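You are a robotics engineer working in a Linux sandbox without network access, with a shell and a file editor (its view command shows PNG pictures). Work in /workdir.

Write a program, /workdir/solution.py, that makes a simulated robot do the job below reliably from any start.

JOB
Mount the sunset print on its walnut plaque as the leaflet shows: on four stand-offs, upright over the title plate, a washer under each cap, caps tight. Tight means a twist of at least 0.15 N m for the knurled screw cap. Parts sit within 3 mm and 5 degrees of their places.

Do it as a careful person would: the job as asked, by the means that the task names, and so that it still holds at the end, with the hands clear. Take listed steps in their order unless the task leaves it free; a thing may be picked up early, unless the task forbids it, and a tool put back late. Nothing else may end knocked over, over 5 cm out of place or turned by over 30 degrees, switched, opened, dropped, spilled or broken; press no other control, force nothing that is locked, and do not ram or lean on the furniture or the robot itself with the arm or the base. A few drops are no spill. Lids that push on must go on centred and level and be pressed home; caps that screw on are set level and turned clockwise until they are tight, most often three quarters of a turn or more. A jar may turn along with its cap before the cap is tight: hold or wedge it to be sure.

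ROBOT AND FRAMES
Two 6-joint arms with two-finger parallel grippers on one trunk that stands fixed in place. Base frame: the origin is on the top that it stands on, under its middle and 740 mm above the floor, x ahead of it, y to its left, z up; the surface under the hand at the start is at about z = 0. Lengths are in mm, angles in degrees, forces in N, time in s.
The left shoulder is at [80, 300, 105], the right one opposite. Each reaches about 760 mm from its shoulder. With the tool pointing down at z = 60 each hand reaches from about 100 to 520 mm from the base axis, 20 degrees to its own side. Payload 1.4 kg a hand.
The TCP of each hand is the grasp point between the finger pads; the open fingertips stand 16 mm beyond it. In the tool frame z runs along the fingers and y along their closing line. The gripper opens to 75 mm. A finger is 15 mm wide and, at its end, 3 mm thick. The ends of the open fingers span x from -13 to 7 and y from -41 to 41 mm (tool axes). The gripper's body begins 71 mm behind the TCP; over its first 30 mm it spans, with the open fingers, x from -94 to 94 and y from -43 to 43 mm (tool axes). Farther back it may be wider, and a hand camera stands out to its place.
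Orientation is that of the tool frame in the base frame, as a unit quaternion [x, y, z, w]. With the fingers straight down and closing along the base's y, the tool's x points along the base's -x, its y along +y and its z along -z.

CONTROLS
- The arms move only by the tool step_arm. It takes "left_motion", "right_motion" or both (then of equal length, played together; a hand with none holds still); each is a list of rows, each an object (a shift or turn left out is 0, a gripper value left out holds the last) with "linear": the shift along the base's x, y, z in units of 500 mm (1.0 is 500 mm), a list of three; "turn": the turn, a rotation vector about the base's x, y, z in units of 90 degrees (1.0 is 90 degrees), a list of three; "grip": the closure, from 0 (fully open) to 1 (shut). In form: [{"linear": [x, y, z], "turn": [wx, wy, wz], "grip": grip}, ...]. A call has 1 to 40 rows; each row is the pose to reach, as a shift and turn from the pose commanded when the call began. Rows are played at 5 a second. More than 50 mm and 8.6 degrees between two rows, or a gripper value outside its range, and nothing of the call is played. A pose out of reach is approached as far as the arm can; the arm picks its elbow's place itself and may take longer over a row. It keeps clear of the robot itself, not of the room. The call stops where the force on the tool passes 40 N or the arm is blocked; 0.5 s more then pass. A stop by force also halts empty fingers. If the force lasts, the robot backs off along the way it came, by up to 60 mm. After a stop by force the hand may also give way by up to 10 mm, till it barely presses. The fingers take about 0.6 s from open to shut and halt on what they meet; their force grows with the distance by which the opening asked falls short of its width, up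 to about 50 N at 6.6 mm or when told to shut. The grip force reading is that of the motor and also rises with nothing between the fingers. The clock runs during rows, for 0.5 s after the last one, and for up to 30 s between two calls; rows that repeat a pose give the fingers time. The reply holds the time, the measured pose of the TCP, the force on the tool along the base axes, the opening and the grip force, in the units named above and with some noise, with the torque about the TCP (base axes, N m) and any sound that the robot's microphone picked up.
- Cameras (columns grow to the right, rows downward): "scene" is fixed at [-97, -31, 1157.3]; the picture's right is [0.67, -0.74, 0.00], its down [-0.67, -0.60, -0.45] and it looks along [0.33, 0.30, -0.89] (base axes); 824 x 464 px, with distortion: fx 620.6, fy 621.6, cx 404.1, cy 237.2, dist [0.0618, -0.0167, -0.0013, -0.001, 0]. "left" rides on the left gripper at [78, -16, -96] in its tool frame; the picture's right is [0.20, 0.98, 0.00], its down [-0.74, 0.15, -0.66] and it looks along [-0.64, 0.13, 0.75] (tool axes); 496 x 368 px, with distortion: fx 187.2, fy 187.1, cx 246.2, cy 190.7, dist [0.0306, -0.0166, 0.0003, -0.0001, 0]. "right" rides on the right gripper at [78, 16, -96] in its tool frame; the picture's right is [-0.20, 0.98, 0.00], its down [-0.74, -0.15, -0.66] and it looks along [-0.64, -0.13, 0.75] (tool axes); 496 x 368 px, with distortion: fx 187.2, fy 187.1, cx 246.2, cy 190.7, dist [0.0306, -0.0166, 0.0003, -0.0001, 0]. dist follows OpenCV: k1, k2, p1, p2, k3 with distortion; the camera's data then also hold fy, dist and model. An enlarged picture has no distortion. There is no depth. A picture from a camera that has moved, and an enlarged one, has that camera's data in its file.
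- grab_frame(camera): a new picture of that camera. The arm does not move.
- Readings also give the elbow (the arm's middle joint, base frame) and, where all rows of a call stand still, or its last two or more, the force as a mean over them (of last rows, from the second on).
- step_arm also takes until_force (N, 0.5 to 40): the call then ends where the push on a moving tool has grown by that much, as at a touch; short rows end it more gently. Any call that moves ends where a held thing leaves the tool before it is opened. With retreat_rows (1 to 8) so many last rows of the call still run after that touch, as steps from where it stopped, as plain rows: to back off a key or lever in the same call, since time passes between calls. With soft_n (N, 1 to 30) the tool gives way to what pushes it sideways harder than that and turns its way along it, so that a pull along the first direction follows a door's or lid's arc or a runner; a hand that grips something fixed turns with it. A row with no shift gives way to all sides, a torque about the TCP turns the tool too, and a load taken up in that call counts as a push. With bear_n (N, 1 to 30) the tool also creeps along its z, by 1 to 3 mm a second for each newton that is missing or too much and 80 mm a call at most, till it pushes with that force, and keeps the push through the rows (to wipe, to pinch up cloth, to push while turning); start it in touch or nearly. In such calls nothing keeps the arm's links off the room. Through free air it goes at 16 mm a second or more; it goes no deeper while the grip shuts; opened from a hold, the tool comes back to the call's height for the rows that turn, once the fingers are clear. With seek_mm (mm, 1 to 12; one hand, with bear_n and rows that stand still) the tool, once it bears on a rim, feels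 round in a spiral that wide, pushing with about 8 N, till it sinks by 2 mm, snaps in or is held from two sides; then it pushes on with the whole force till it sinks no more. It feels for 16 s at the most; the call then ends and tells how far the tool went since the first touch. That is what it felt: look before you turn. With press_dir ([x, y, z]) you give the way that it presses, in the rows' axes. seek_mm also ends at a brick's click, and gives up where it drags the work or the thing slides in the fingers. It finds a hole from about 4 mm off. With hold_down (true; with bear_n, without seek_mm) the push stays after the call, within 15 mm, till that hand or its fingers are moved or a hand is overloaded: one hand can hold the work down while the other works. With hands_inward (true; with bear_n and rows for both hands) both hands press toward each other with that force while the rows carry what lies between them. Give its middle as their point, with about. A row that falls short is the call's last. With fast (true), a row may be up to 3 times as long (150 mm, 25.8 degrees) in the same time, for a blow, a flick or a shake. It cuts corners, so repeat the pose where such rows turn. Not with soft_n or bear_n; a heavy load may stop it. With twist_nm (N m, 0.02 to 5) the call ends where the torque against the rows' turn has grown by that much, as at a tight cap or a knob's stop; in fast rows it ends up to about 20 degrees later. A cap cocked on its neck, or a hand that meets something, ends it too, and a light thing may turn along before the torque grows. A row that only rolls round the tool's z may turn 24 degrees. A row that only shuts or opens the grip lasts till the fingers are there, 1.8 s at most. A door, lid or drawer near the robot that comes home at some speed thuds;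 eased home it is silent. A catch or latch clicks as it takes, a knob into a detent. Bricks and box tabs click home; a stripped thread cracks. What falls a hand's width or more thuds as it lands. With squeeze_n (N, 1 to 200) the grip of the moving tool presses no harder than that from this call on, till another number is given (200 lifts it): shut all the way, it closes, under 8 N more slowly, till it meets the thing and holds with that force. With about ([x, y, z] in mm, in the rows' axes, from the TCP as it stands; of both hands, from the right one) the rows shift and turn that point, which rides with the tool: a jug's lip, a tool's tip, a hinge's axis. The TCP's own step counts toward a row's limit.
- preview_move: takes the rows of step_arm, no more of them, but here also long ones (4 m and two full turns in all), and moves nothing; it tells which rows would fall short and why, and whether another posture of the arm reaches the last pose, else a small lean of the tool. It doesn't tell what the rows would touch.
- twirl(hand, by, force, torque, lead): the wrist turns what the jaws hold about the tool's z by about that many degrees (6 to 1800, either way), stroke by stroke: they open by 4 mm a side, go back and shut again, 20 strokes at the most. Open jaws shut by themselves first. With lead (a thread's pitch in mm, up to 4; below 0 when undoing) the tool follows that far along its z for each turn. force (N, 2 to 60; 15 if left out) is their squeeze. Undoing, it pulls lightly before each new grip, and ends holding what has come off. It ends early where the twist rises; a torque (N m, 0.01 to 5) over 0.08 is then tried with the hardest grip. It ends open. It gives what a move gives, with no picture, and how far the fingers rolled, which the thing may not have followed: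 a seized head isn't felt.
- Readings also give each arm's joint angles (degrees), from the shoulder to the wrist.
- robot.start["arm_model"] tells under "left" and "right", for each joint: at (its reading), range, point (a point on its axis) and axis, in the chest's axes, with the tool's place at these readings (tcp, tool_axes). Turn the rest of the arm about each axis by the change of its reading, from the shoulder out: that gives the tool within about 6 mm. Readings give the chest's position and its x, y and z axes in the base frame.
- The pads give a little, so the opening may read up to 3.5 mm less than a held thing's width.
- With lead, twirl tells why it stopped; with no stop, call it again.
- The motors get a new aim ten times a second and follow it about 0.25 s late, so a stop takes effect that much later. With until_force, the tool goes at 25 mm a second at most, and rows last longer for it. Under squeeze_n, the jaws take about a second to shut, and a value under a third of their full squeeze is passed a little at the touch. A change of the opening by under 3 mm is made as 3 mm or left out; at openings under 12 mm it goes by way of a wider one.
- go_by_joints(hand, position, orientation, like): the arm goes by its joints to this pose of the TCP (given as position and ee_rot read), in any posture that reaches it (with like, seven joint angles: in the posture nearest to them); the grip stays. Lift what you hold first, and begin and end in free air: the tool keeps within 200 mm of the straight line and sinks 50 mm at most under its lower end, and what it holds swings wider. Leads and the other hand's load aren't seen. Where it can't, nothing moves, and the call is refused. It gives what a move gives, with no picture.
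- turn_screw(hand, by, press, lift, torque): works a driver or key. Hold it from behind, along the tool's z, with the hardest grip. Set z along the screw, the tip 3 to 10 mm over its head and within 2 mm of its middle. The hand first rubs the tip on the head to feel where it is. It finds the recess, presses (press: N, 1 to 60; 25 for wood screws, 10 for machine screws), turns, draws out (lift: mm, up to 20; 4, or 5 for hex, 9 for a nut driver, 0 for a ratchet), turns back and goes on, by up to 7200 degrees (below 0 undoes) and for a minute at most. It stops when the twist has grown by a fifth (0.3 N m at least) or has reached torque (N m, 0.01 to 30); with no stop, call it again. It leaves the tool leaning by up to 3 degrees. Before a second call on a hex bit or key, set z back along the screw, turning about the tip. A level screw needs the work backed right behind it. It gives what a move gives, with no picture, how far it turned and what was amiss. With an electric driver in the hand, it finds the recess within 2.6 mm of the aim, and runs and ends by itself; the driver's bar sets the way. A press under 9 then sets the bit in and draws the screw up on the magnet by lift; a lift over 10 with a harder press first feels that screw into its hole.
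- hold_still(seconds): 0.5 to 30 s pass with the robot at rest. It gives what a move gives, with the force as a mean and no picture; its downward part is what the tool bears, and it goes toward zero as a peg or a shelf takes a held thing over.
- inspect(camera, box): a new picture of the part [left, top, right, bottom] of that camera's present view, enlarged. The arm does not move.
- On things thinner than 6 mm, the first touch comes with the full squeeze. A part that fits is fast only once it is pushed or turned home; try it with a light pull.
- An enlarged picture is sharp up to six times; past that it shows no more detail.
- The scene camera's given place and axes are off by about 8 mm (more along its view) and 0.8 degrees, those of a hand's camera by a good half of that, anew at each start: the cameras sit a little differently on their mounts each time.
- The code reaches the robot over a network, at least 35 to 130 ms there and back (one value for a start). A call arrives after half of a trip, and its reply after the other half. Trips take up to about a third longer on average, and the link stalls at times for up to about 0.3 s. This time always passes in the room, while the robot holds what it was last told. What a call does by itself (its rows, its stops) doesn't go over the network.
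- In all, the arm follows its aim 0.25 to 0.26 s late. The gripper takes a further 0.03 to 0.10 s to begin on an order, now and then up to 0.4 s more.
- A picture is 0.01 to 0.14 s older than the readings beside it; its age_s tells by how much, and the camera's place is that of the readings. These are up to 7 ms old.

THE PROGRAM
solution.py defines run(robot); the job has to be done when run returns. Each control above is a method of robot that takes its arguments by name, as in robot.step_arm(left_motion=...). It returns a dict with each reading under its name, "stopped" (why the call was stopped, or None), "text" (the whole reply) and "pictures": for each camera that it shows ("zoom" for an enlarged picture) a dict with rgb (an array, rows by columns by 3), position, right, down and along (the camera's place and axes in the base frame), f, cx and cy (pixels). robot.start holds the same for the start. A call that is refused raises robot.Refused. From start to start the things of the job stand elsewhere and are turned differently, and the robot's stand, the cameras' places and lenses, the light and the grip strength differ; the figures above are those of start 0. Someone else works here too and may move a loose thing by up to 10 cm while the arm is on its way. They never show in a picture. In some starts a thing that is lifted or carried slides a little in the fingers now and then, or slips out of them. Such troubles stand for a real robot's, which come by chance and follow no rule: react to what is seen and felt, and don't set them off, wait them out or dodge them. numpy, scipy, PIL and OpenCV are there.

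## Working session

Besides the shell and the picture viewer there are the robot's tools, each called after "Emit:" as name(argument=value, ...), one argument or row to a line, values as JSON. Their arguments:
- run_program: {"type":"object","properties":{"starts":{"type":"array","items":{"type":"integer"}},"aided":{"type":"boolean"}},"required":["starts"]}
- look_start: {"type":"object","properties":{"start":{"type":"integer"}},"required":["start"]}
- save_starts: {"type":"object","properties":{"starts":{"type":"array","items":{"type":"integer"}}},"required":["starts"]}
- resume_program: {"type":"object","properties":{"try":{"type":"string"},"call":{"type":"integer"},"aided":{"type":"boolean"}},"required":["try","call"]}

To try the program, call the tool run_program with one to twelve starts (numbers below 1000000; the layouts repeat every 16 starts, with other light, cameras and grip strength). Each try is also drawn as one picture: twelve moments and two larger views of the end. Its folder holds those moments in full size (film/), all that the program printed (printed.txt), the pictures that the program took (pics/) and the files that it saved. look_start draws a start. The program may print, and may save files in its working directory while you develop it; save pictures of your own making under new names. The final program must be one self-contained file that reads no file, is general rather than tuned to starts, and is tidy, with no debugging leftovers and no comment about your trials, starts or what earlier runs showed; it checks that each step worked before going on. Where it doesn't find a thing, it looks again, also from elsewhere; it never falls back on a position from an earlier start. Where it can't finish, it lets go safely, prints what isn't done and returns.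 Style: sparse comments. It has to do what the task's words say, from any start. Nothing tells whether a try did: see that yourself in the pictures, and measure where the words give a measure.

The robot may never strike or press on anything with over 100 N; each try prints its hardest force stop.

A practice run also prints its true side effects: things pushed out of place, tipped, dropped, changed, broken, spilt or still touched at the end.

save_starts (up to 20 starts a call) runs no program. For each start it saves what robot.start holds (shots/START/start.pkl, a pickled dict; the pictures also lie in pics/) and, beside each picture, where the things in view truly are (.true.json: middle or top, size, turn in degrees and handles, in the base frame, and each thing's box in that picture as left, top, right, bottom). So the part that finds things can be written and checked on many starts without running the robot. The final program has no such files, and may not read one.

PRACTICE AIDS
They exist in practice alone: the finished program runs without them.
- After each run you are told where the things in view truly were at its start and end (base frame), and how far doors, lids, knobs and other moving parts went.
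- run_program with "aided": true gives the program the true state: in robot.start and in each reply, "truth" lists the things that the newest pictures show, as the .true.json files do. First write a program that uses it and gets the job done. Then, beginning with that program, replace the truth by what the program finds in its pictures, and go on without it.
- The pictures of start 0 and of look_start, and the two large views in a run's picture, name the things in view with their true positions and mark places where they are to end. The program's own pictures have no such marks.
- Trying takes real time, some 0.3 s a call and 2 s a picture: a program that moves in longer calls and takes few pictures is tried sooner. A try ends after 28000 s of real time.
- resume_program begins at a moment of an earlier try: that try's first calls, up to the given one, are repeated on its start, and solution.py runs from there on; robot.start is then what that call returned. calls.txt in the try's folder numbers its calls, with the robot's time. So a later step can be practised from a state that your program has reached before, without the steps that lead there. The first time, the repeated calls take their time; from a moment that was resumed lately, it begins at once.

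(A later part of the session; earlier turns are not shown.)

View /workdir/v/a.png

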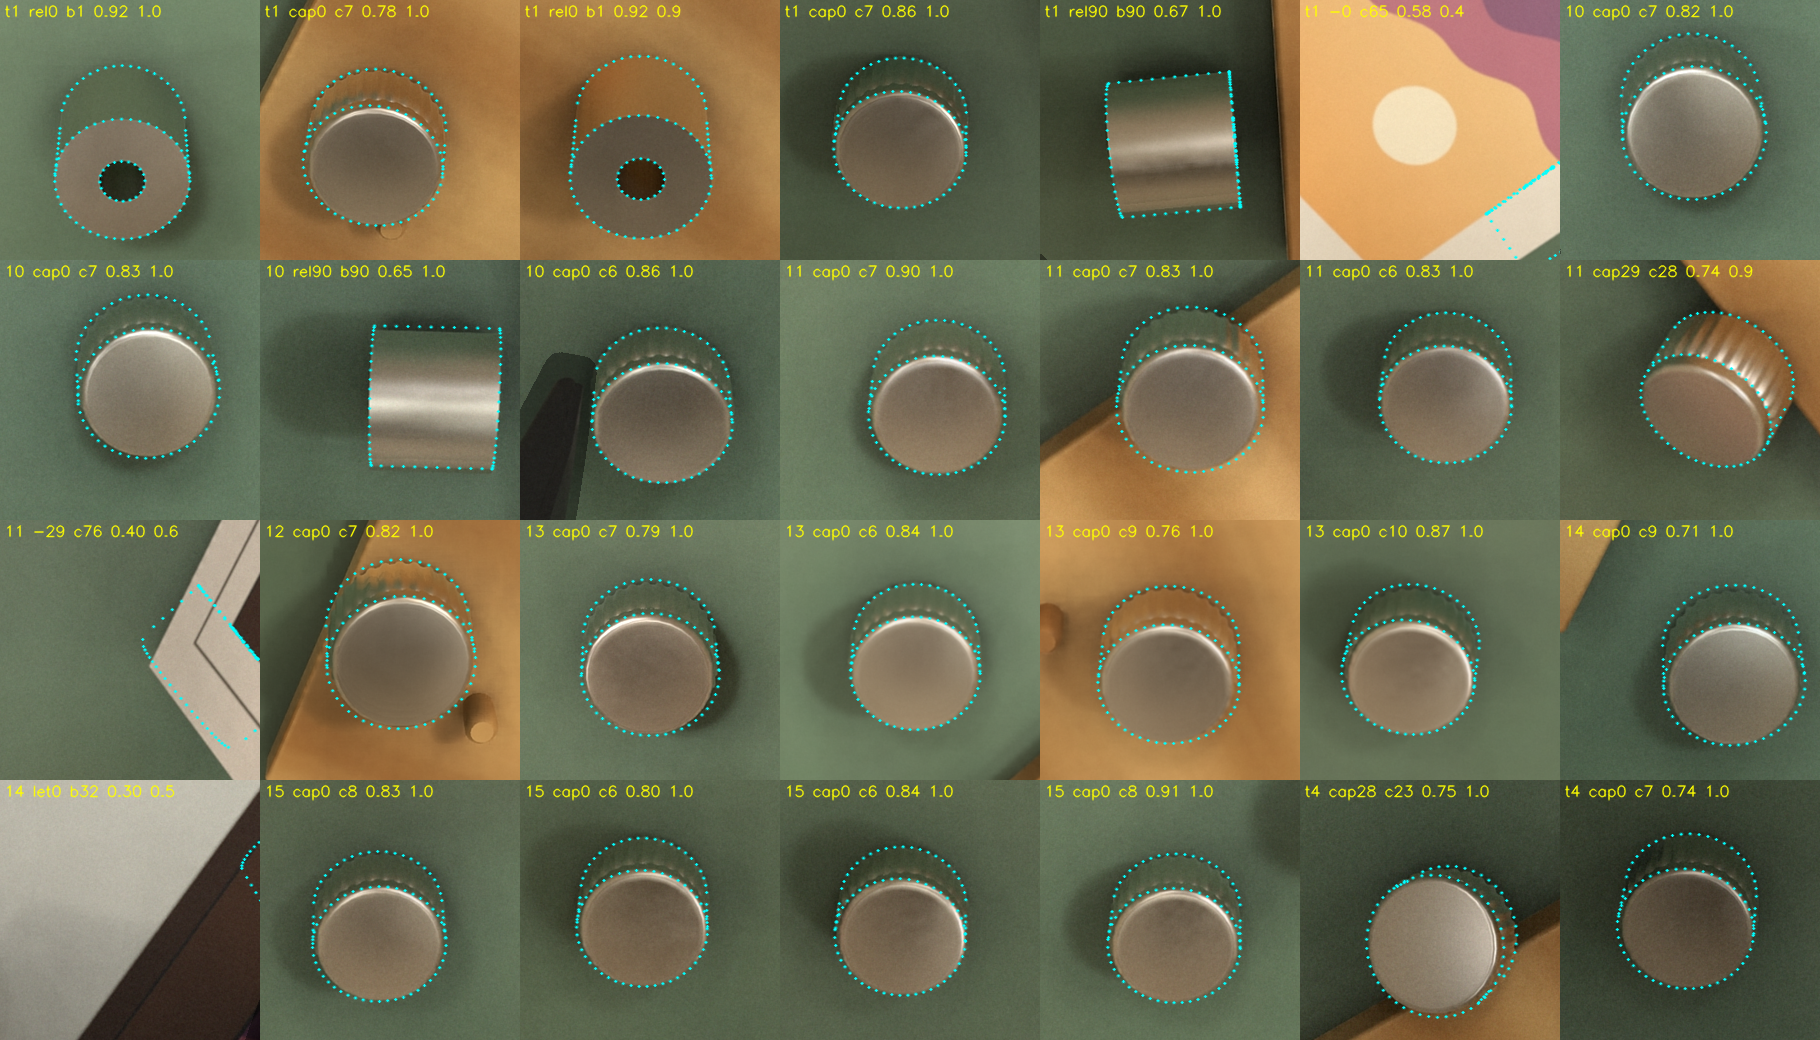

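```bash
cd /workdir; ls; wc -l src/*.py exp/*.py; cat build.sh
```

```text
__pycache__
build.sh
col0.py
dev.py
err0.py
exp
fg0.py
fg1.py
fg2.py
fg3.py
kin_check.py
last.sh
pics
pl0.py
pl1.py
plot.py
runs
sheet.py
shots
solution.py
src
start0
t.py
t2.py
tile.py
v
  179 src/arm.py
   51 src/belief.py
   72 src/cam.py
  134 src/edge.py
  138 src/find.py
  121 src/kin.py
  118 src/parts.py
  115 src/room.py
  121 src/scene.py
  152 src/things.py
   25 exp/base.py
   14 exp/e1.py
   56 exp/e2.py
   25 exp/e3.py
   15 exp/e4.py
   17 exp/e5.py
   19 exp/e6.py
 1372 total
#!/bin/bash
cd /workdir
S=""; for m in kin cam edge things belief arm find parts room scene $MODS; do S="$S src/$m.py"; done
if [ -n "$1" ]; then cat $S exp/base.py exp/$1.py > solution.py; else cat $S > solution.py; fi
python3 -m py_compile solution.py && wc -l solution.py
```

```bash
cd /workdir; cat src/kin.py src/cam.py src/edge.py
```

```text
import copy
import math
import numpy as np
import cv2
from scipy.spatial.transform import Rotation as Rot
from scipy.optimize import least_squares
from scipy import ndimage

UP = np.array([0., 0., 1.])


def vec(*a):
    return np.array(a, float)


def unit(v):
    return v / np.linalg.norm(v, axis=-1, keepdims=True)


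def wrap(a):
    return (a + 180.) % 360. - 180.


def rotv(v):
    return Rot.from_rotvec(np.radians(v)).as_matrix()


def logr(R):
    return np.degrees(Rot.from_matrix(R).as_rotvec())


def rx(a):
    c, s = math.cos(math.radians(a)), math.sin(math.radians(a))
    return np.array([[1, 0, 0], [0, c, -s], [0, s, c]])


def ry(a):
    c, s = math.cos(math.radians(a)), math.sin(math.radians(a))
    return np.array([[c, 0, s], [0, 1, 0], [-s, 0, c]])


def rz(a):
    c, s = math.cos(math.radians(a)), math.sin(math.radians(a))
    return np.array([[c, -s, 0], [s, c, 0], [0, 0, 1]])


def pose(R=np.eye(3), p=(0, 0, 0)):
    T = np.eye(4)
    T[:3, :3], T[:3, 3] = R, p
    return T


def inv(T):
    return pose(T[:3, :3].T, -T[:3, :3].T @ T[:3, 3])


def app(T, P):
    return np.asarray(P, float) @ T[:3, :3].T + T[:3, 3]


def shifted(T, d):
    return pose(T[:3, :3], T[:3, 3] + d)


def heading(v):
    return math.degrees(math.atan2(v[1], v[0]))


def down(yaw, lean=0.):
    """Fingers down, the camera looking toward yaw; lean swings the fingertips that way."""
    return rz(yaw) @ ry(180. - lean)


class Chain:
    """Kinematics of one arm. Angles: base, shoulder, elbow, wrist pitch, wrist yaw, roll."""
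    SHOULDER, UPPER, FORE, DROP, WRIST = 20., 264., 245., 60., 74.
    HAND = vec(-44., 0., -166.3)

    def __init__(self, side, model, chest_z):
        self.sign = 1. if side == 'right' else -1.
        self.base = vec(*model['point'][0][:2], chest_z)
        lim = np.array([self.angles(r) for r in np.array(model['range']).T])
        self.lo, self.hi = lim.min(0), lim.max(0)

    def angles(self, j):
        return vec(self.sign * j[0], j[1], j[3], j[4], self.sign * (90. - j[5]), self.sign * j[6])

    def frames(self, q):
        R = rz(q[0])
        out = [pose(R, self.base)]
        for step, turn in (((self.SHOULDER, 0, 0), ry(q[1])), ((0, 0, self.UPPER), ry(q[2] - 90.)),
                           ((self.FORE, 0, self.DROP), ry(q[3])), ((self.WRIST, 0, 0), rz(q[4])),
                           ((0, 0, 0), rx(q[5]))):
            out.append(out[-1] @ pose(turn, step))
        return out + [out[-1] @ pose(ry(90.)) @ pose(p=-self.HAND)]

    def fk(self, q):
        return self.frames(q)[-1]

    def ik(self, T):
        w = app(T, self.HAND) - self.base
        a1 = heading(w)
        M = rz(-a1) @ T[:3, :3] @ ry(-90.)
        a5 = math.degrees(math.asin(np.clip(M[1, 0], -1, 1)))
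        pitch = math.degrees(math.atan2(-M[2, 0], M[0, 0]))
        a6 = math.degrees(math.atan2(-M[1, 2], M[1, 1]))
        r = math.hypot(w[0], w[1]) - self.SHOULDER - self.WRIST * math.cos(math.radians(pitch))
        h = w[2] + self.WRIST * math.sin(math.radians(pitch))
        d, fore = math.hypot(r, h), math.hypot(self.FORE, self.DROP)
        if not abs(self.UPPER - fore) + 1 < d < self.UPPER + fore - .01:
            return None
        a2 = math.degrees(math.atan2(r, h) - math.acos((self.UPPER ** 2 + d * d - fore ** 2) / (2 * self.UPPER * d)))
        bend = 180. - math.degrees(math.acos((self.UPPER ** 2 + fore ** 2 - d * d) / (2 * self.UPPER * fore)))
        a3 = bend + math.degrees(math.atan2(self.DROP, self.FORE))
        return vec(a1, a2, a3, wrap(pitch - a2 - a3 + 90.), a5, a6)

    def room(self, q):
        """Degrees left to the nearest joint limit or to the stretched elbow."""
        if q is None:
            return -99.
        return min((q - self.lo).min(), (self.hi - q).min(), (q[2] - 22.) / 2)


TABLE = vec(112., 126., 98.)


def soft(x, lo, hi):
    return np.clip((x - lo) / (hi - lo), 0., 1.)


def sample(img, px):
    flat = px.astype(np.float32).reshape(-1, px.shape[-2], 2)
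    out = np.concatenate([cv2.remap(img, flat[i:i + 30000], None, cv2.INTER_LINEAR, borderMode=cv2.BORDER_REPLICATE)
                          for i in range(0, len(flat), 30000)])
    return out.reshape(px.shape[:-1] + img.shape[2:])


class View:
    """A picture with its camera. T takes camera coordinates to the base frame."""

    def __init__(self, pic, gain=np.ones(3)):
        self.rgb = pic['rgb']
        self.h, self.w = self.rgb.shape[:2]
        c = self.rgb[::4, ::4].reshape(-1, 3) + 1.
        green = c[(c[:, 1] > 1.03 * c[:, 0]) & (c[:, 1] > 1.12 * c[:, 2]) & (c[:, 1] > 70)]
        self.gain = TABLE / np.median(green, 0) if len(green) > .12 * len(c) else gain
        self.img = (self.rgb * self.gain).astype(np.float32)
        self.open = np.ones((self.h, self.w), np.float32)
        u, _, v = np.linalg.svd(np.c_[pic['right'], pic['down'], pic['along']])
        self.T = pose(u @ v, pic['position'])
        self.f = vec(pic['f'], pic.get('fy', pic['f']))
        self.c = vec(pic['cx'], pic['cy'])
        self.dist = np.asarray(pic.get('dist', np.zeros(5)), float)

    def bend(self, n):
        k1, k2, p1, p2, k3 = self.dist
        x, y = n[..., 0], n[..., 1]
        r2 = np.minimum(x * x + y * y, 3.2)
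        k = 1 + r2 * (k1 + r2 * (k2 + r2 * k3))
        return np.stack([x * k + 2 * p1 * x * y + p2 * (r2 + 2 * x * x),
                         y * k + p1 * (r2 + 2 * y * y) + 2 * p2 * x * y], -1)

    def pix(self, C):
        """Pixels of points given in camera coordinates."""
        n = C[..., :2] / np.maximum(C[..., 2:], 1.)
        px = (self.bend(n) if self.dist.any() else n) * self.f + self.c
        return np.where(C[..., 2:] > 1., np.clip(px, -9000, 9000), -9000.)

    def ray(self, px):
        d = (np.asarray(px, float) - self.c) / self.f
        n = d.copy()
        for _ in range(6 if self.dist.any() else 0):
            n += d - self.bend(n)
        return np.concatenate([n, np.ones_like(n[..., :1])], -1)

    def project(self, P):
        return self.pix(app(inv(self.T), P))

    def on_plane(self, px, z):
        d = self.ray(px) @ self.T[:3, :3].T
        return self.T[:3, 3] + d * ((z - self.T[2, 3]) / d[..., 2:])

    def clear(self, px, margin=2):
        """Whether these pixels lie in the picture and are not covered."""
        inside = ((px >= margin) & (px <= vec(self.w, self.h) - 1 - margin)).all(-1)
        at = np.where(inside[..., None], px + .5, 0).astype(int)
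        return inside & (self.open[at[..., 1], at[..., 0]] > 0)

    def cover(self, C, margin=1.5):
        """Leaves out what lies behind the hull of these points (camera coordinates)."""
        hull = cv2.convexHull(np.round(self.pix(C[C[:, 2] > 8])).astype(np.int32))
        cv2.fillConvexPoly(self.open, hull, 0.)
        cv2.polylines(self.open, [hull], True, 0., max(1, int(2 * margin * self.f[0] / 120)))


class Edges:
    """Points on a thing's edges. The outside lies toward D x (line of sight); r rounds the edge."""

    def __init__(self, P, D, test, r=0., sigma=.3):
        self.P, self.test, self.r, self.sigma = np.asarray(P, float), test, r, sigma
        self.D = np.broadcast_to(D, self.P.shape)

    def only(self, keep):
        return Edges(self.P[keep], self.D[keep], self.test, self.r, self.sigma)

    def seen_from(self, eye):
        N = unit(np.cross(self.D, eye - self.P))
        return self.P + self.r * N, N


def line(a, b, test, step=4., trim=0., **k):
    a, b = vec(*a), vec(*b)
    d = np.linalg.norm(b - a)
    s = np.linspace(trim, d - trim, max(2, int(d / step)))
    return Edges(a + s[:, None] * (b - a) / d, (b - a) / d, test, **k)


def circle(n):
    a = np.arange(n) * 2 * np.pi / n
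    return np.c_[np.cos(a), np.sin(a), 0 * a]


def ring(c, radius, test, n=32, **k):
    return Edges(vec(*c) + radius * circle(n), np.cross(UP, circle(n)), test, **k)


def corners(half_x, half_y, z, y=0.):
    return vec((-half_x, y - half_y, z), (half_x, y - half_y, z), (half_x, y + half_y, z), (-half_x, y + half_y, z))


def sides(c):
    return zip(c, np.roll(c, -1, 0))


def merged(edges):
    groups = {}
    for e in edges:
        groups.setdefault((e.test, e.r, e.sigma), []).append(e)
    return [Edges(np.concatenate([e.P for e in g]), np.concatenate([e.D for e in g]), *key)
            for key, g in groups.items()]


def probe(view, T, e, reach):
    """Looks across each edge point for the real edge. Gives model points, found pixels, normals, quality."""
    M = inv(view.T) @ T
    P, N = e.seen_from(inv(M)[:3, 3])
    px = view.pix(app(M, P))
    ok = view.clear(px, 4)
    if not ok.any():
        return None
    P, N, px = P[ok], N[ok], px[ok]
    t = unit(view.pix(app(M, P + .1 * e.D[ok])) - px + 1e-9)
    n = np.c_[t[:, 1], -t[:, 0]]
    n *= np.sign(((view.pix(app(M, P + .1 * N)) - px) * n).sum(1))[:, None]
    g, k = 4, int(2 * reach) + 1
    s = np.arange(-k - g - 1, k + g + 2) * .5
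    at = px[:, None] + s[None, :, None] * n[:, None]
    prof = sum(sample(view.img, at + j * t[:, None]) for j in (-1, 0, 1)) / 3
    a, b = prof[:, :-2 * g], prof[:, 2 * g:]
    way = unit(b - a + 1e-3)
    steep = ((prof[:, g + 1:-g + 1] - prof[:, g - 1:-g - 1]) * way).sum(-1)
    good = e.test(a, b) * view.clear(at[:, g:-g])
    score = good * np.sqrt(np.maximum(steep, 0) + 1) * (1 - .3 * (s[g:-g] / s[-g]) ** 2)
    best, rows = score[:, 1:-1].argmax(1) + 1, np.arange(len(P))
    near = (best + g)[:, None] + np.arange(-g, g + 1)
    level = (prof[rows[:, None], near] * way[rows, best][:, None]).sum(-1)
    rise = np.maximum(np.diff(level, axis=1), 0) ** 2 + 1e-6
    off = (rise * (s[near][:, 1:] - .25)).sum(1) / rise.sum(1)
    return P, px + off[:, None] * n, n, good[rows, best] * soft(steep[rows, best], 1., 5.)


def gap(A, B):
    """Shift (mm) and turn (degrees) that take pose B to pose A."""
    return np.r_[A[:3, 3] - B[:3, 3], logr(A[:3, :3] @ B[:3, :3].T)]


def moved(T, d):
    return pose(rotv(d[3:]) @ T[:3, :3], T[:3, 3] + d[:3])


def doubt(mm, deg):
    return np.diag(np.r_[np.broadcast_to(mm, 3), np.broadcast_to(deg, 3)] ** 2.)


class Fit:
    """T and cov count the prior in; info and pull are what the picture alone tells about gap(pose, T)."""

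    def __init__(self, T, cov, info=np.zeros((6, 6)), pull=np.zeros(6), tally=None):
        self.T, self.cov, self.info, self.pull, self.tally = T, cov, info, pull, tally or {}

    def hits(self, *tests):
        return sum(n for t, (n, _) in self.tally.items() if not tests or t in tests)

    def share(self, *tests):
        return self.hits(*tests) / max(1, sum(n for t, (_, n) in self.tally.items() if not tests or t in tests))

    def spread(self, p):
        """Standard deviation (mm) of where a point of the model lies."""
        J = np.c_[np.eye(3), np.cross(np.eye(3), self.T[:3, :3] @ p).T * np.pi / 180]
        return math.sqrt(np.trace(J @ self.cov @ J.T))


def track(views, model, T0, cov, reaches=(12, 6, 3, 2), start=None):
    """Fits a thing's pose to its edges. cov tells how well T0 is known (base axes)."""
    T, prior = T0 if start is None else start, np.linalg.inv(cov)
    for reach in reaches:
        found = [(v, e, *hit) for v in views for e in merged(model(app(inv(T), v.T[:3, 3]), v))
                 if len(e.P) and (hit := probe(v, T, e, reach))]
        if not found:
            return Fit(T0, cov)
        for scale in np.geomspace(max(reach / 2, 1.), max(reach / 6, .5), 5):
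            H, g, tally = np.zeros((6, 6)), np.zeros(6), {}
            for v, e, P, px, n, good in found:
                lever = P @ T[:3, :3].T
                C = app(inv(v.T), lever + T[:3, 3])
                at = v.pix(C)
                res = ((px - at) * n).sum(1)
                J = np.stack([((v.pix(C + .01 * d) - at) * n).sum(1) * 100 for d in v.T[:3, :3]], 1)
                J = np.c_[J, np.cross(lever, J) * np.pi / 180]
                w = good / (1 + (res / (scale * e.sigma / .3)) ** 2) ** 2 / (2 * e.sigma) ** 2
                H += J.T @ (J * w[:, None])
                g += J.T @ (res * w)
                hit = (good > .3) & (np.abs(res) < 4 * e.sigma)
                tally[e.test] = np.add(tally.get(e.test, 0), (hit.sum(), len(hit)))
            d = np.linalg.solve(H + prior, g + prior @ gap(T0, T))
            T = moved(T, d)
    return Fit(T, np.linalg.inv(H + prior), H, g - H @ d, tally)
```

```bash
cd /workdir; cat src/things.py src/belief.py src/arm.py
```

```text
def warmth(c):
    return (c[..., 0] - c[..., 1]) / (c[..., 0] + c[..., 1] + 8.)


def light(c):
    return np.log(c.mean(-1) + 10.)


def tint(c):
    """Redness, blueness and brightness of a colour, each against the table's."""
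    r, g, b = np.moveaxis(np.log((c + 4.) / (TABLE + 4.).astype(np.float32)), -1, 0)
    return r - g, b - g, g


def is_table(c):
    red, blue, lit = tint(c)
    return soft(red, .12, .06) * soft(red, -.25, -.15) * soft(blue, .2, .12) * soft(blue, -.22, -.12) * soft(lit, .55, .4)


def is_walnut(c):
    red, blue, lit = tint(c)
    return soft(red, .24, .3) * soft(red, .62, .54) * soft(blue, -.19, -.11) * soft(blue, .25, .16) * soft(lit, .25, .05)


def is_pine(c):
    red, blue, lit = tint(c)
    return soft(red, .2, .3) * soft(red, .62, .54) * soft(blue, -.06, -.14) * soft(lit, -.35, -.15)


def is_hills(c):
    red, blue, _ = tint(c)
    return soft(red, .25, .35) * soft(blue, .17, .28)


def is_sky(c):
    red, blue, lit = tint(c)
    return np.maximum(soft(red, .15, .25) * soft(blue, -.06, -.16) * soft(lit, -.1, .1), .7 * soft(lit, .45, .6))


def is_steel(c):
    red, blue, lit = tint(c)
    return soft(red, .05, .11) * soft(red, .4, .32) * soft(blue, -.13, -.06) * soft(blue, .45, .35) * soft(lit, -.55, -.3)


def is_black(c):
    red, blue, lit = tint(c)
    return soft(lit, -.2, -.45) * soft(red, .42, .34) * soft(blue, -.1, 0.) * soft(red, .06, .12)


def differ(a, b):
    return soft(np.linalg.norm(np.log((a + 10.) / (b + 10.)), axis=-1), .06, .25)


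def walnut_edge(a, b):
    return soft(warmth(a) - warmth(b), .05, .15) * soft(warmth(b), .03, -.02) * soft(warmth(a), .03, .1)


def foot_edge(a, b):
    return soft(warmth(a) - warmth(b), .04, .12) * soft(warmth(b), .06, .01) * soft(warmth(a), .03, .1)


def title_edge(a, b):
    yellow = tint(b)[1] - tint(a)[1]
    return (soft(light(a) - light(b), .15, .45) * soft(warmth(b), .03, .1)
            * soft(np.maximum(yellow / 2, (light(a) - light(b)) / 4 - .05), .05, .2))


def stud_edge(a, b):
    return soft(warmth(b) - warmth(a), .02, .1) * soft(warmth(b), .05, .1) * soft(light(a) - light(b), -.3, .2)


def pine_edge(a, b):
    return soft(warmth(a) - warmth(b), .04, .12) * soft(warmth(b), .05, 0.) * soft(light(a) - light(b), -.2, .1)


def print_edge(a, b):
    inner = np.maximum(is_hills(a), is_sky(a))
    return inner * differ(a, b) * soft(inner - np.maximum(is_hills(b), is_sky(b)), .1, .5)


def finger_edge(a, b):
    return soft(light(b) - light(a), .1, .35) * soft(a.max(-1), 105, 80) * soft(np.abs(tint(a)[0] - .2), .2, .12)


PLAQUE, BOARD, PRINT = vec(121.92, 91.44, 20.), vec(105., 85., 8.), vec(101.6, 63.5, 41.)
STUDS = corners(86.36, 48.26, 50.3, 8.7)
HOLES = corners(86.36, 48.26, 0.)
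REST = vec(60., 40., 40.)


def slab(eye, size, top_test, r=0.):
    out = []
    for (a, b), (c, d) in zip(sides(corners(*(size - r))), sides(corners(*size[:2], 0.))):
        facing = unit(np.cross(b - a, UP)) @ unit(eye - (a + b) / 2)
        if facing < 0:
            out.append(line(a, b, top_test, 4, 3, r=r))
        elif facing > .15:
            out.append(line(c, d, foot_edge, 8, 6, sigma=.8))
    return out


def stud_edges(eye, low):
    out = []
    for top in STUDS:
        foot = vec(*top[:2], low)
        out += [line(foot, top, stud_edge, 3, 2.5, r=2.9), line(top, foot, stud_edge, 3, 2.5, r=2.9)]
        tip = ring(top, 2.1, stud_edge, 16)
        out.append(tip.only(circle(16) @ unit((top - eye) * [1, 1, 0]) > .7))
    return out


def plaque_model(eye, view):
    title = [line(a, b, title_edge, 3, 2) for a, b in sides(corners(40., 9., 20.3, -74.7))]
    return slab(eye, PLAQUE, walnut_edge, 3.) + title + stud_edges(eye, 20.)


def board_model(eye, view):
    return slab(eye, BOARD, pine_edge)


def print_model(eye, view):
    return [line(a, b, print_edge, 4, 3) for a, b in sides(corners(*PRINT[:2], 0.))]


def finger_model(eye, view):
    """The outline of both fingers in the tool frame."""
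    out, half = [], view.width / 2
    for s in (-1, 1):
        outer = [(7 - .06 * z, s * (half + t), z) for z, t in ((11, 2.65), (-15, 6.3), (-21, 8.6), (-40, 15.8))]
        runs = [(a, b, vec(0, s, 0), 1.5) for a, b in zip(outer, outer[1:])]
        runs.append(((4.6, s * (half + .9), 16), (4.6, s * (half + 1.7), 16), UP, .25))
        if half > 30:
            far = [(x, s * (half + .45), z) for x, z in ((-14.6, 8), (-26, -8), (-35.6, -24))]
            runs += [(a, b, vec(0, -s, 0), 1.5) for a, b in zip(far, far[1:])]
            runs.append(((-4, s * (half + .45), 16.4), (1, s * (half + .45), 16.4), vec(0, -s, 0), 1.))
        for a, b, outward, step in runs:
            if np.cross(np.subtract(b, a), eye - a) @ outward < 0:
                a, b = b, a
            out.append(line(a, b, finger_edge, step, sigma=.4))
    return out


def hand_hulls(width):
    """Convex pieces of the gripper in the tool frame."""
    out = [np.r_[corners(42., 48., -60.), corners(42., 48., -100.)] - (38., 0, 0)]
    for s in (-1, 1):
        cuts = [[(x, s * (width / 2 + y), z) for x in span for y in (0, t)]
                for z, span, t in ((16.5, (-7, 6), 2.7), (-15, (-31, 8), 6.5), (-66, (-66, 13), 27))]
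        out += [vec(*cuts[0], *cuts[1]), vec(*cuts[1], *cuts[2])]
    return out


class Belief:
    """Kalman filter over the arms' errors and the places of the large things."""

    def __init__(self):
        self.x, self.P = np.zeros(0), np.zeros((0, 0))

    def add(self, mean, sigma):
        n = len(self.x)
        self.x = np.r_[self.x, np.zeros(len(mean))]
        self.P = np.pad(self.P, (0, len(mean)))
        at = np.arange(n, len(self.x))
        self.reset(at, mean, sigma)
        return at

    def reset(self, at, mean, sigma):
        self.x[at] = mean
        self.P[at, :] = self.P[:, at] = 0
        self.P[at, at] = np.square(sigma)

    def loosen(self, at, sigma):
        self.P[at, at] += np.square(sigma)

    def slope(self, f, at, x):
        y = f(x)
        J = np.zeros((len(y), len(x)))
        for i in at:
            J[:, i] = (f(x + .01 * (np.arange(len(x)) == i)) - y) / .01
        return y, J

    def spread(self, f, at):
        J = self.slope(f, at, self.x)[1]
        return J @ self.P @ J.T

    def learn(self, f, at, noise, gate=np.inf):
        """Takes in that f(state) is zero within noise, unless that is too unlikely."""
        x = self.x
        for _ in range(3):
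            y, J = self.slope(f, at, x)
            y += J @ (self.x - x)
            S = np.linalg.inv(J @ self.P @ J.T + noise)
            K = self.P @ J.T @ S
            x, last = self.x - K @ y, x
            if np.abs(x - last).max() < .5:
                break
        surprise = y @ S @ y
        if surprise < gate:
            A = np.eye(len(x)) - K @ J
            self.x, self.P = x, A @ self.P @ A.T + K @ noise @ K.T
        return surprise


class Setback(Exception):
    """A step went wrong in a way that another try may mend."""


def stride(A, B):
    """The size of a step between two poses in mm, a turn counted like the shift that takes as long."""
    d = gap(A, B)
    return max(np.linalg.norm(d[:3]), 5.6 * np.linalg.norm(d[3:]))


class Arm:
    """One arm. Joint angles are as read; poses are true ones, as far as the belief knows the arm's errors."""
    FRICTION, SAG = vec(.5, 1.25, .95, .75, .6, .8), vec(0., .2, .05, .15, 0., 0.)

    def __init__(self, robot, side, belief):
        self.robot, self.side, self.belief = robot, side, belief
        self.chain = Chain(side, robot.start['arm_model'][side], robot.start['chest position'][2])
        self.lag = np.array([self.SAG - self.FRICTION, self.SAG + self.FRICTION])
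        self.aim = None
        self.note(robot.start)
        self.gain, self.load = np.ones(3), None
        home = self.chain.fk(self.q)
        self.mount = inv(home) @ View(robot.start['pictures'][side]).T
        # base shift, joint offsets, camera shift and turn, backlash
        self.at = belief.add(np.r_[np.zeros(15), [.1] * 6],
                             np.r_[[25.] * 3, 1., 1., 1., 4., 3., 3., [6.] * 3, [.5] * 3, [.05] * 6])
        belief.learn(lambda x: gap(self.tool(x=x), home)[:3], self.at, doubt(4., 0.)[:3, :3])
        self.wide = self.make_view(robot.start['pictures'][side])

    def note(self, reply):
        """Takes the readings; the position is finer than the rounded joint angles."""
        q = self.chain.angles(reply[self.side + '_joint angles'])
        p = self.chain.fk(q)[:3, 3]
        J = np.stack([(self.chain.fk(q + d * 1e-3)[:3, 3] - p) * 1e3 for d in np.eye(6)], 1)
        self.q = q + np.linalg.solve(J.T @ J + 9 * np.eye(6), J.T @ (reply[self.side + '_position'] - p))
        self.width, self.force = reply[self.side + '_width'], vec(*reply[self.side + '_wrist_force'])
        if self.aim is None:
            self.aim = self.q
        self.slack = np.clip((self.aim - self.q - self.SAG) / self.FRICTION * 1.3, -1, 1)

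    def tool(self, q=None, slack=0., x=None):
        e = (self.belief.x if x is None else x)[self.at]
        if q is None:
            q, slack = self.q, self.slack
        return shifted(self.chain.fk(q + e[3:9] - e[15:] * slack), e[:3])

    def lens(self, x=None):
        """The camera's pose in the tool frame."""
        return moved(self.mount, (self.belief.x if x is None else x)[self.at][9:15])

    def solve(self, T):
        e = self.belief.x[self.at]
        q = self.chain.ik(shifted(T, -e[:3]))
        return None if q is None else q - e[3:9]

    def make_view(self, pic):
        view = View(pic, self.gain)
        view.arm, view.q, view.slack, view.width = self, self.q, self.slack, self.width
        self.gain = view.gain
        self.place(view)
        for hull in hand_hulls(self.width) + ([] if self.load is None else [self.load]):
            view.cover(app(inv(self.lens()), hull))
        return view

    def camera(self, view, x=None):
        return self.tool(view.q, view.slack, x) @ self.lens(x)

    def place(self, view):
        view.T = self.camera(view)

    def find_fingers(self, views):
        """Learns from the fingers' outline where the camera sits on the hand."""
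        bare = [copy.copy(v) for v in views]
        for v in bare:
            v.T, v.open = self.mount, np.ones_like(v.open)
        along = self.mount[:3, 2]
        fit = max((track(bare, finger_model, np.eye(4), doubt(6., .3), (14, 8, 4, 2, 2), pose(p=d * along))
                   for d in (-7, 0, 7)), key=Fit.hits)
        tip = vec(3., 0., 12.)
        seen = app(inv(self.mount) @ fit.T, tip)
        if fit.share() > .55 and fit.spread(tip) < 1.5:
            self.belief.learn(lambda x: app(self.lens(x), seen) - tip, self.at, np.eye(3) * .7 ** 2)
        return fit

    def call(self, name, **args):
        reply = getattr(self.robot, name)(**args)
        self.note(reply)
        return reply

    def play(self, aims, grip=None, **options):
        """Plays joint aims as rows. Gives the reason if the arm was stopped."""
        fk, rows, last = self.chain.fk, [], self.aim
        for aim in aims:
            aim = np.clip(aim, self.chain.lo + .1, self.chain.hi - .1)
            n = int(stride(fk(aim), fk(last)) / 46) + 1
            rows += [last + (aim - last) * (i + 1) / n for i in range(n)]
            last = aim
        for i in range(0, len(rows), 40):
            part = rows[i:i + 40]
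            steps = [gap(fk(aim), fk(self.aim)) for aim in part]
            motion = [{'linear': (d[:3] / 500).tolist(), 'turn': (d[3:] / 90).tolist()} for d in steps]
            if grip is not None:
                motion = [dict(row, grip=1 - grip / 75) for row in motion]
            self.aim = part[-1]
            reply = self.call('step_arm', **{self.side + '_motion': motion}, **options)
            if reply['stopped'] or 'out of reach' in reply['text']:
                self.aim = self.q
                return reply['stopped'] or 'out of reach'
        return None

    def follow(self, path, pace=34., **options):
        """Goes through these joint angles, aiming ahead by what friction holds back."""
        points = np.array([self.q, *path])
        tools = [self.chain.fk(q) for q in points]
        lengths = [max(stride(a, b), 4 * np.abs(p - q).max(), 1e-3)
                   for a, b, p, q in zip(tools, tools[1:], points, points[1:])]
        marks = np.r_[0, np.cumsum(lengths)]
        left, stops = min(1.5, pace), [marks[-1]]
        while stops[0] > 1.3 * left:
            stops.insert(0, stops[0] - left)
            left = min(3 * left, pace)
        stops = np.union1d(stops, [m for m, d in zip(marks[1:], lengths) if d > 20])
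        ahead, last, aims = self.aim - self.q, self.q, []
        for s in stops:
            q = vec(*(np.interp(s, marks, column) for column in points.T))
            way = np.where(np.abs(points[-1] - points[0]) + np.ptp(points, axis=0) > .3, np.sign(q - last), 0)
            ahead = np.where(way > 0, self.lag[1], np.where(way < 0, self.lag[0], ahead))
            aims.append(q + ahead)
            last = q
        stopped = self.play(aims + aims[-1:], **options)
        for j in np.nonzero(np.abs(points[-1] - points[-2]) > 1.5)[0]:
            side, lag = int(points[-1, j] > points[-2, j]), self.aim[j] - self.q[j]
            if not stopped and abs(lag - self.lag[side, j]) < .7:
                self.lag[side, j] += .15 * (lag - self.lag[side, j])
        return stopped

    def straight(self, T, start=None):
        """Joint angles along a straight line to this pose, or None."""
        start = self.tool() if start is None else start
        n = int(stride(T, start) / 12) + 1
        path = [self.solve(moved(start, gap(T, start) * (i + 1) / n)) for i in range(n)]
        return None if min(map(self.chain.room, path)) < -1.5 else path

    def slide(self, T, pace=12., within=None, **options):
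        """Goes straight to a pose, and corrects until it is within so many mm."""
        for _ in range(5):
            path = self.straight(T)
            if path is None:
                raise Setback('a pose is out of reach')
            stopped = self.follow(path, pace, **options)
            if stopped or within is None or np.linalg.norm(gap(T, self.tool())[:3]) < within:
                return stopped
        return None

    def grip(self, width, **options):
        self.play([self.aim] * 2, grip=width, **options)

    def picture(self, name, **args):
        """A picture taken at rest."""
        for _ in range(3):
            pic, = getattr(self.robot, name)(camera=self.side, **args)['pictures'].values()
            if stride(View(pic).T, self.chain.fk(self.q) @ self.mount) < 1.2:
                break
            self.call('hold_still', seconds=.5)
        return self.make_view(pic)

    def look(self):
        self.wide = self.picture('grab_frame')
        return self.wide

    def zoom(self, point, span):
        """An enlarged picture, span mm wide at this point."""
        wide = self.wide
        C = app(inv(self.tool() @ self.lens()), point)
        half = np.clip(span / 2 * wide.f[0] / C[2], wide.w / 12, wide.w / 2) * vec(1., wide.h / wide.w)
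        middle = np.clip(wide.pix(C), half, vec(wide.w, wide.h) - half)
        return self.picture('inspect', box=[int(round(v)) for v in (*(middle - half), *(middle + half))])
```

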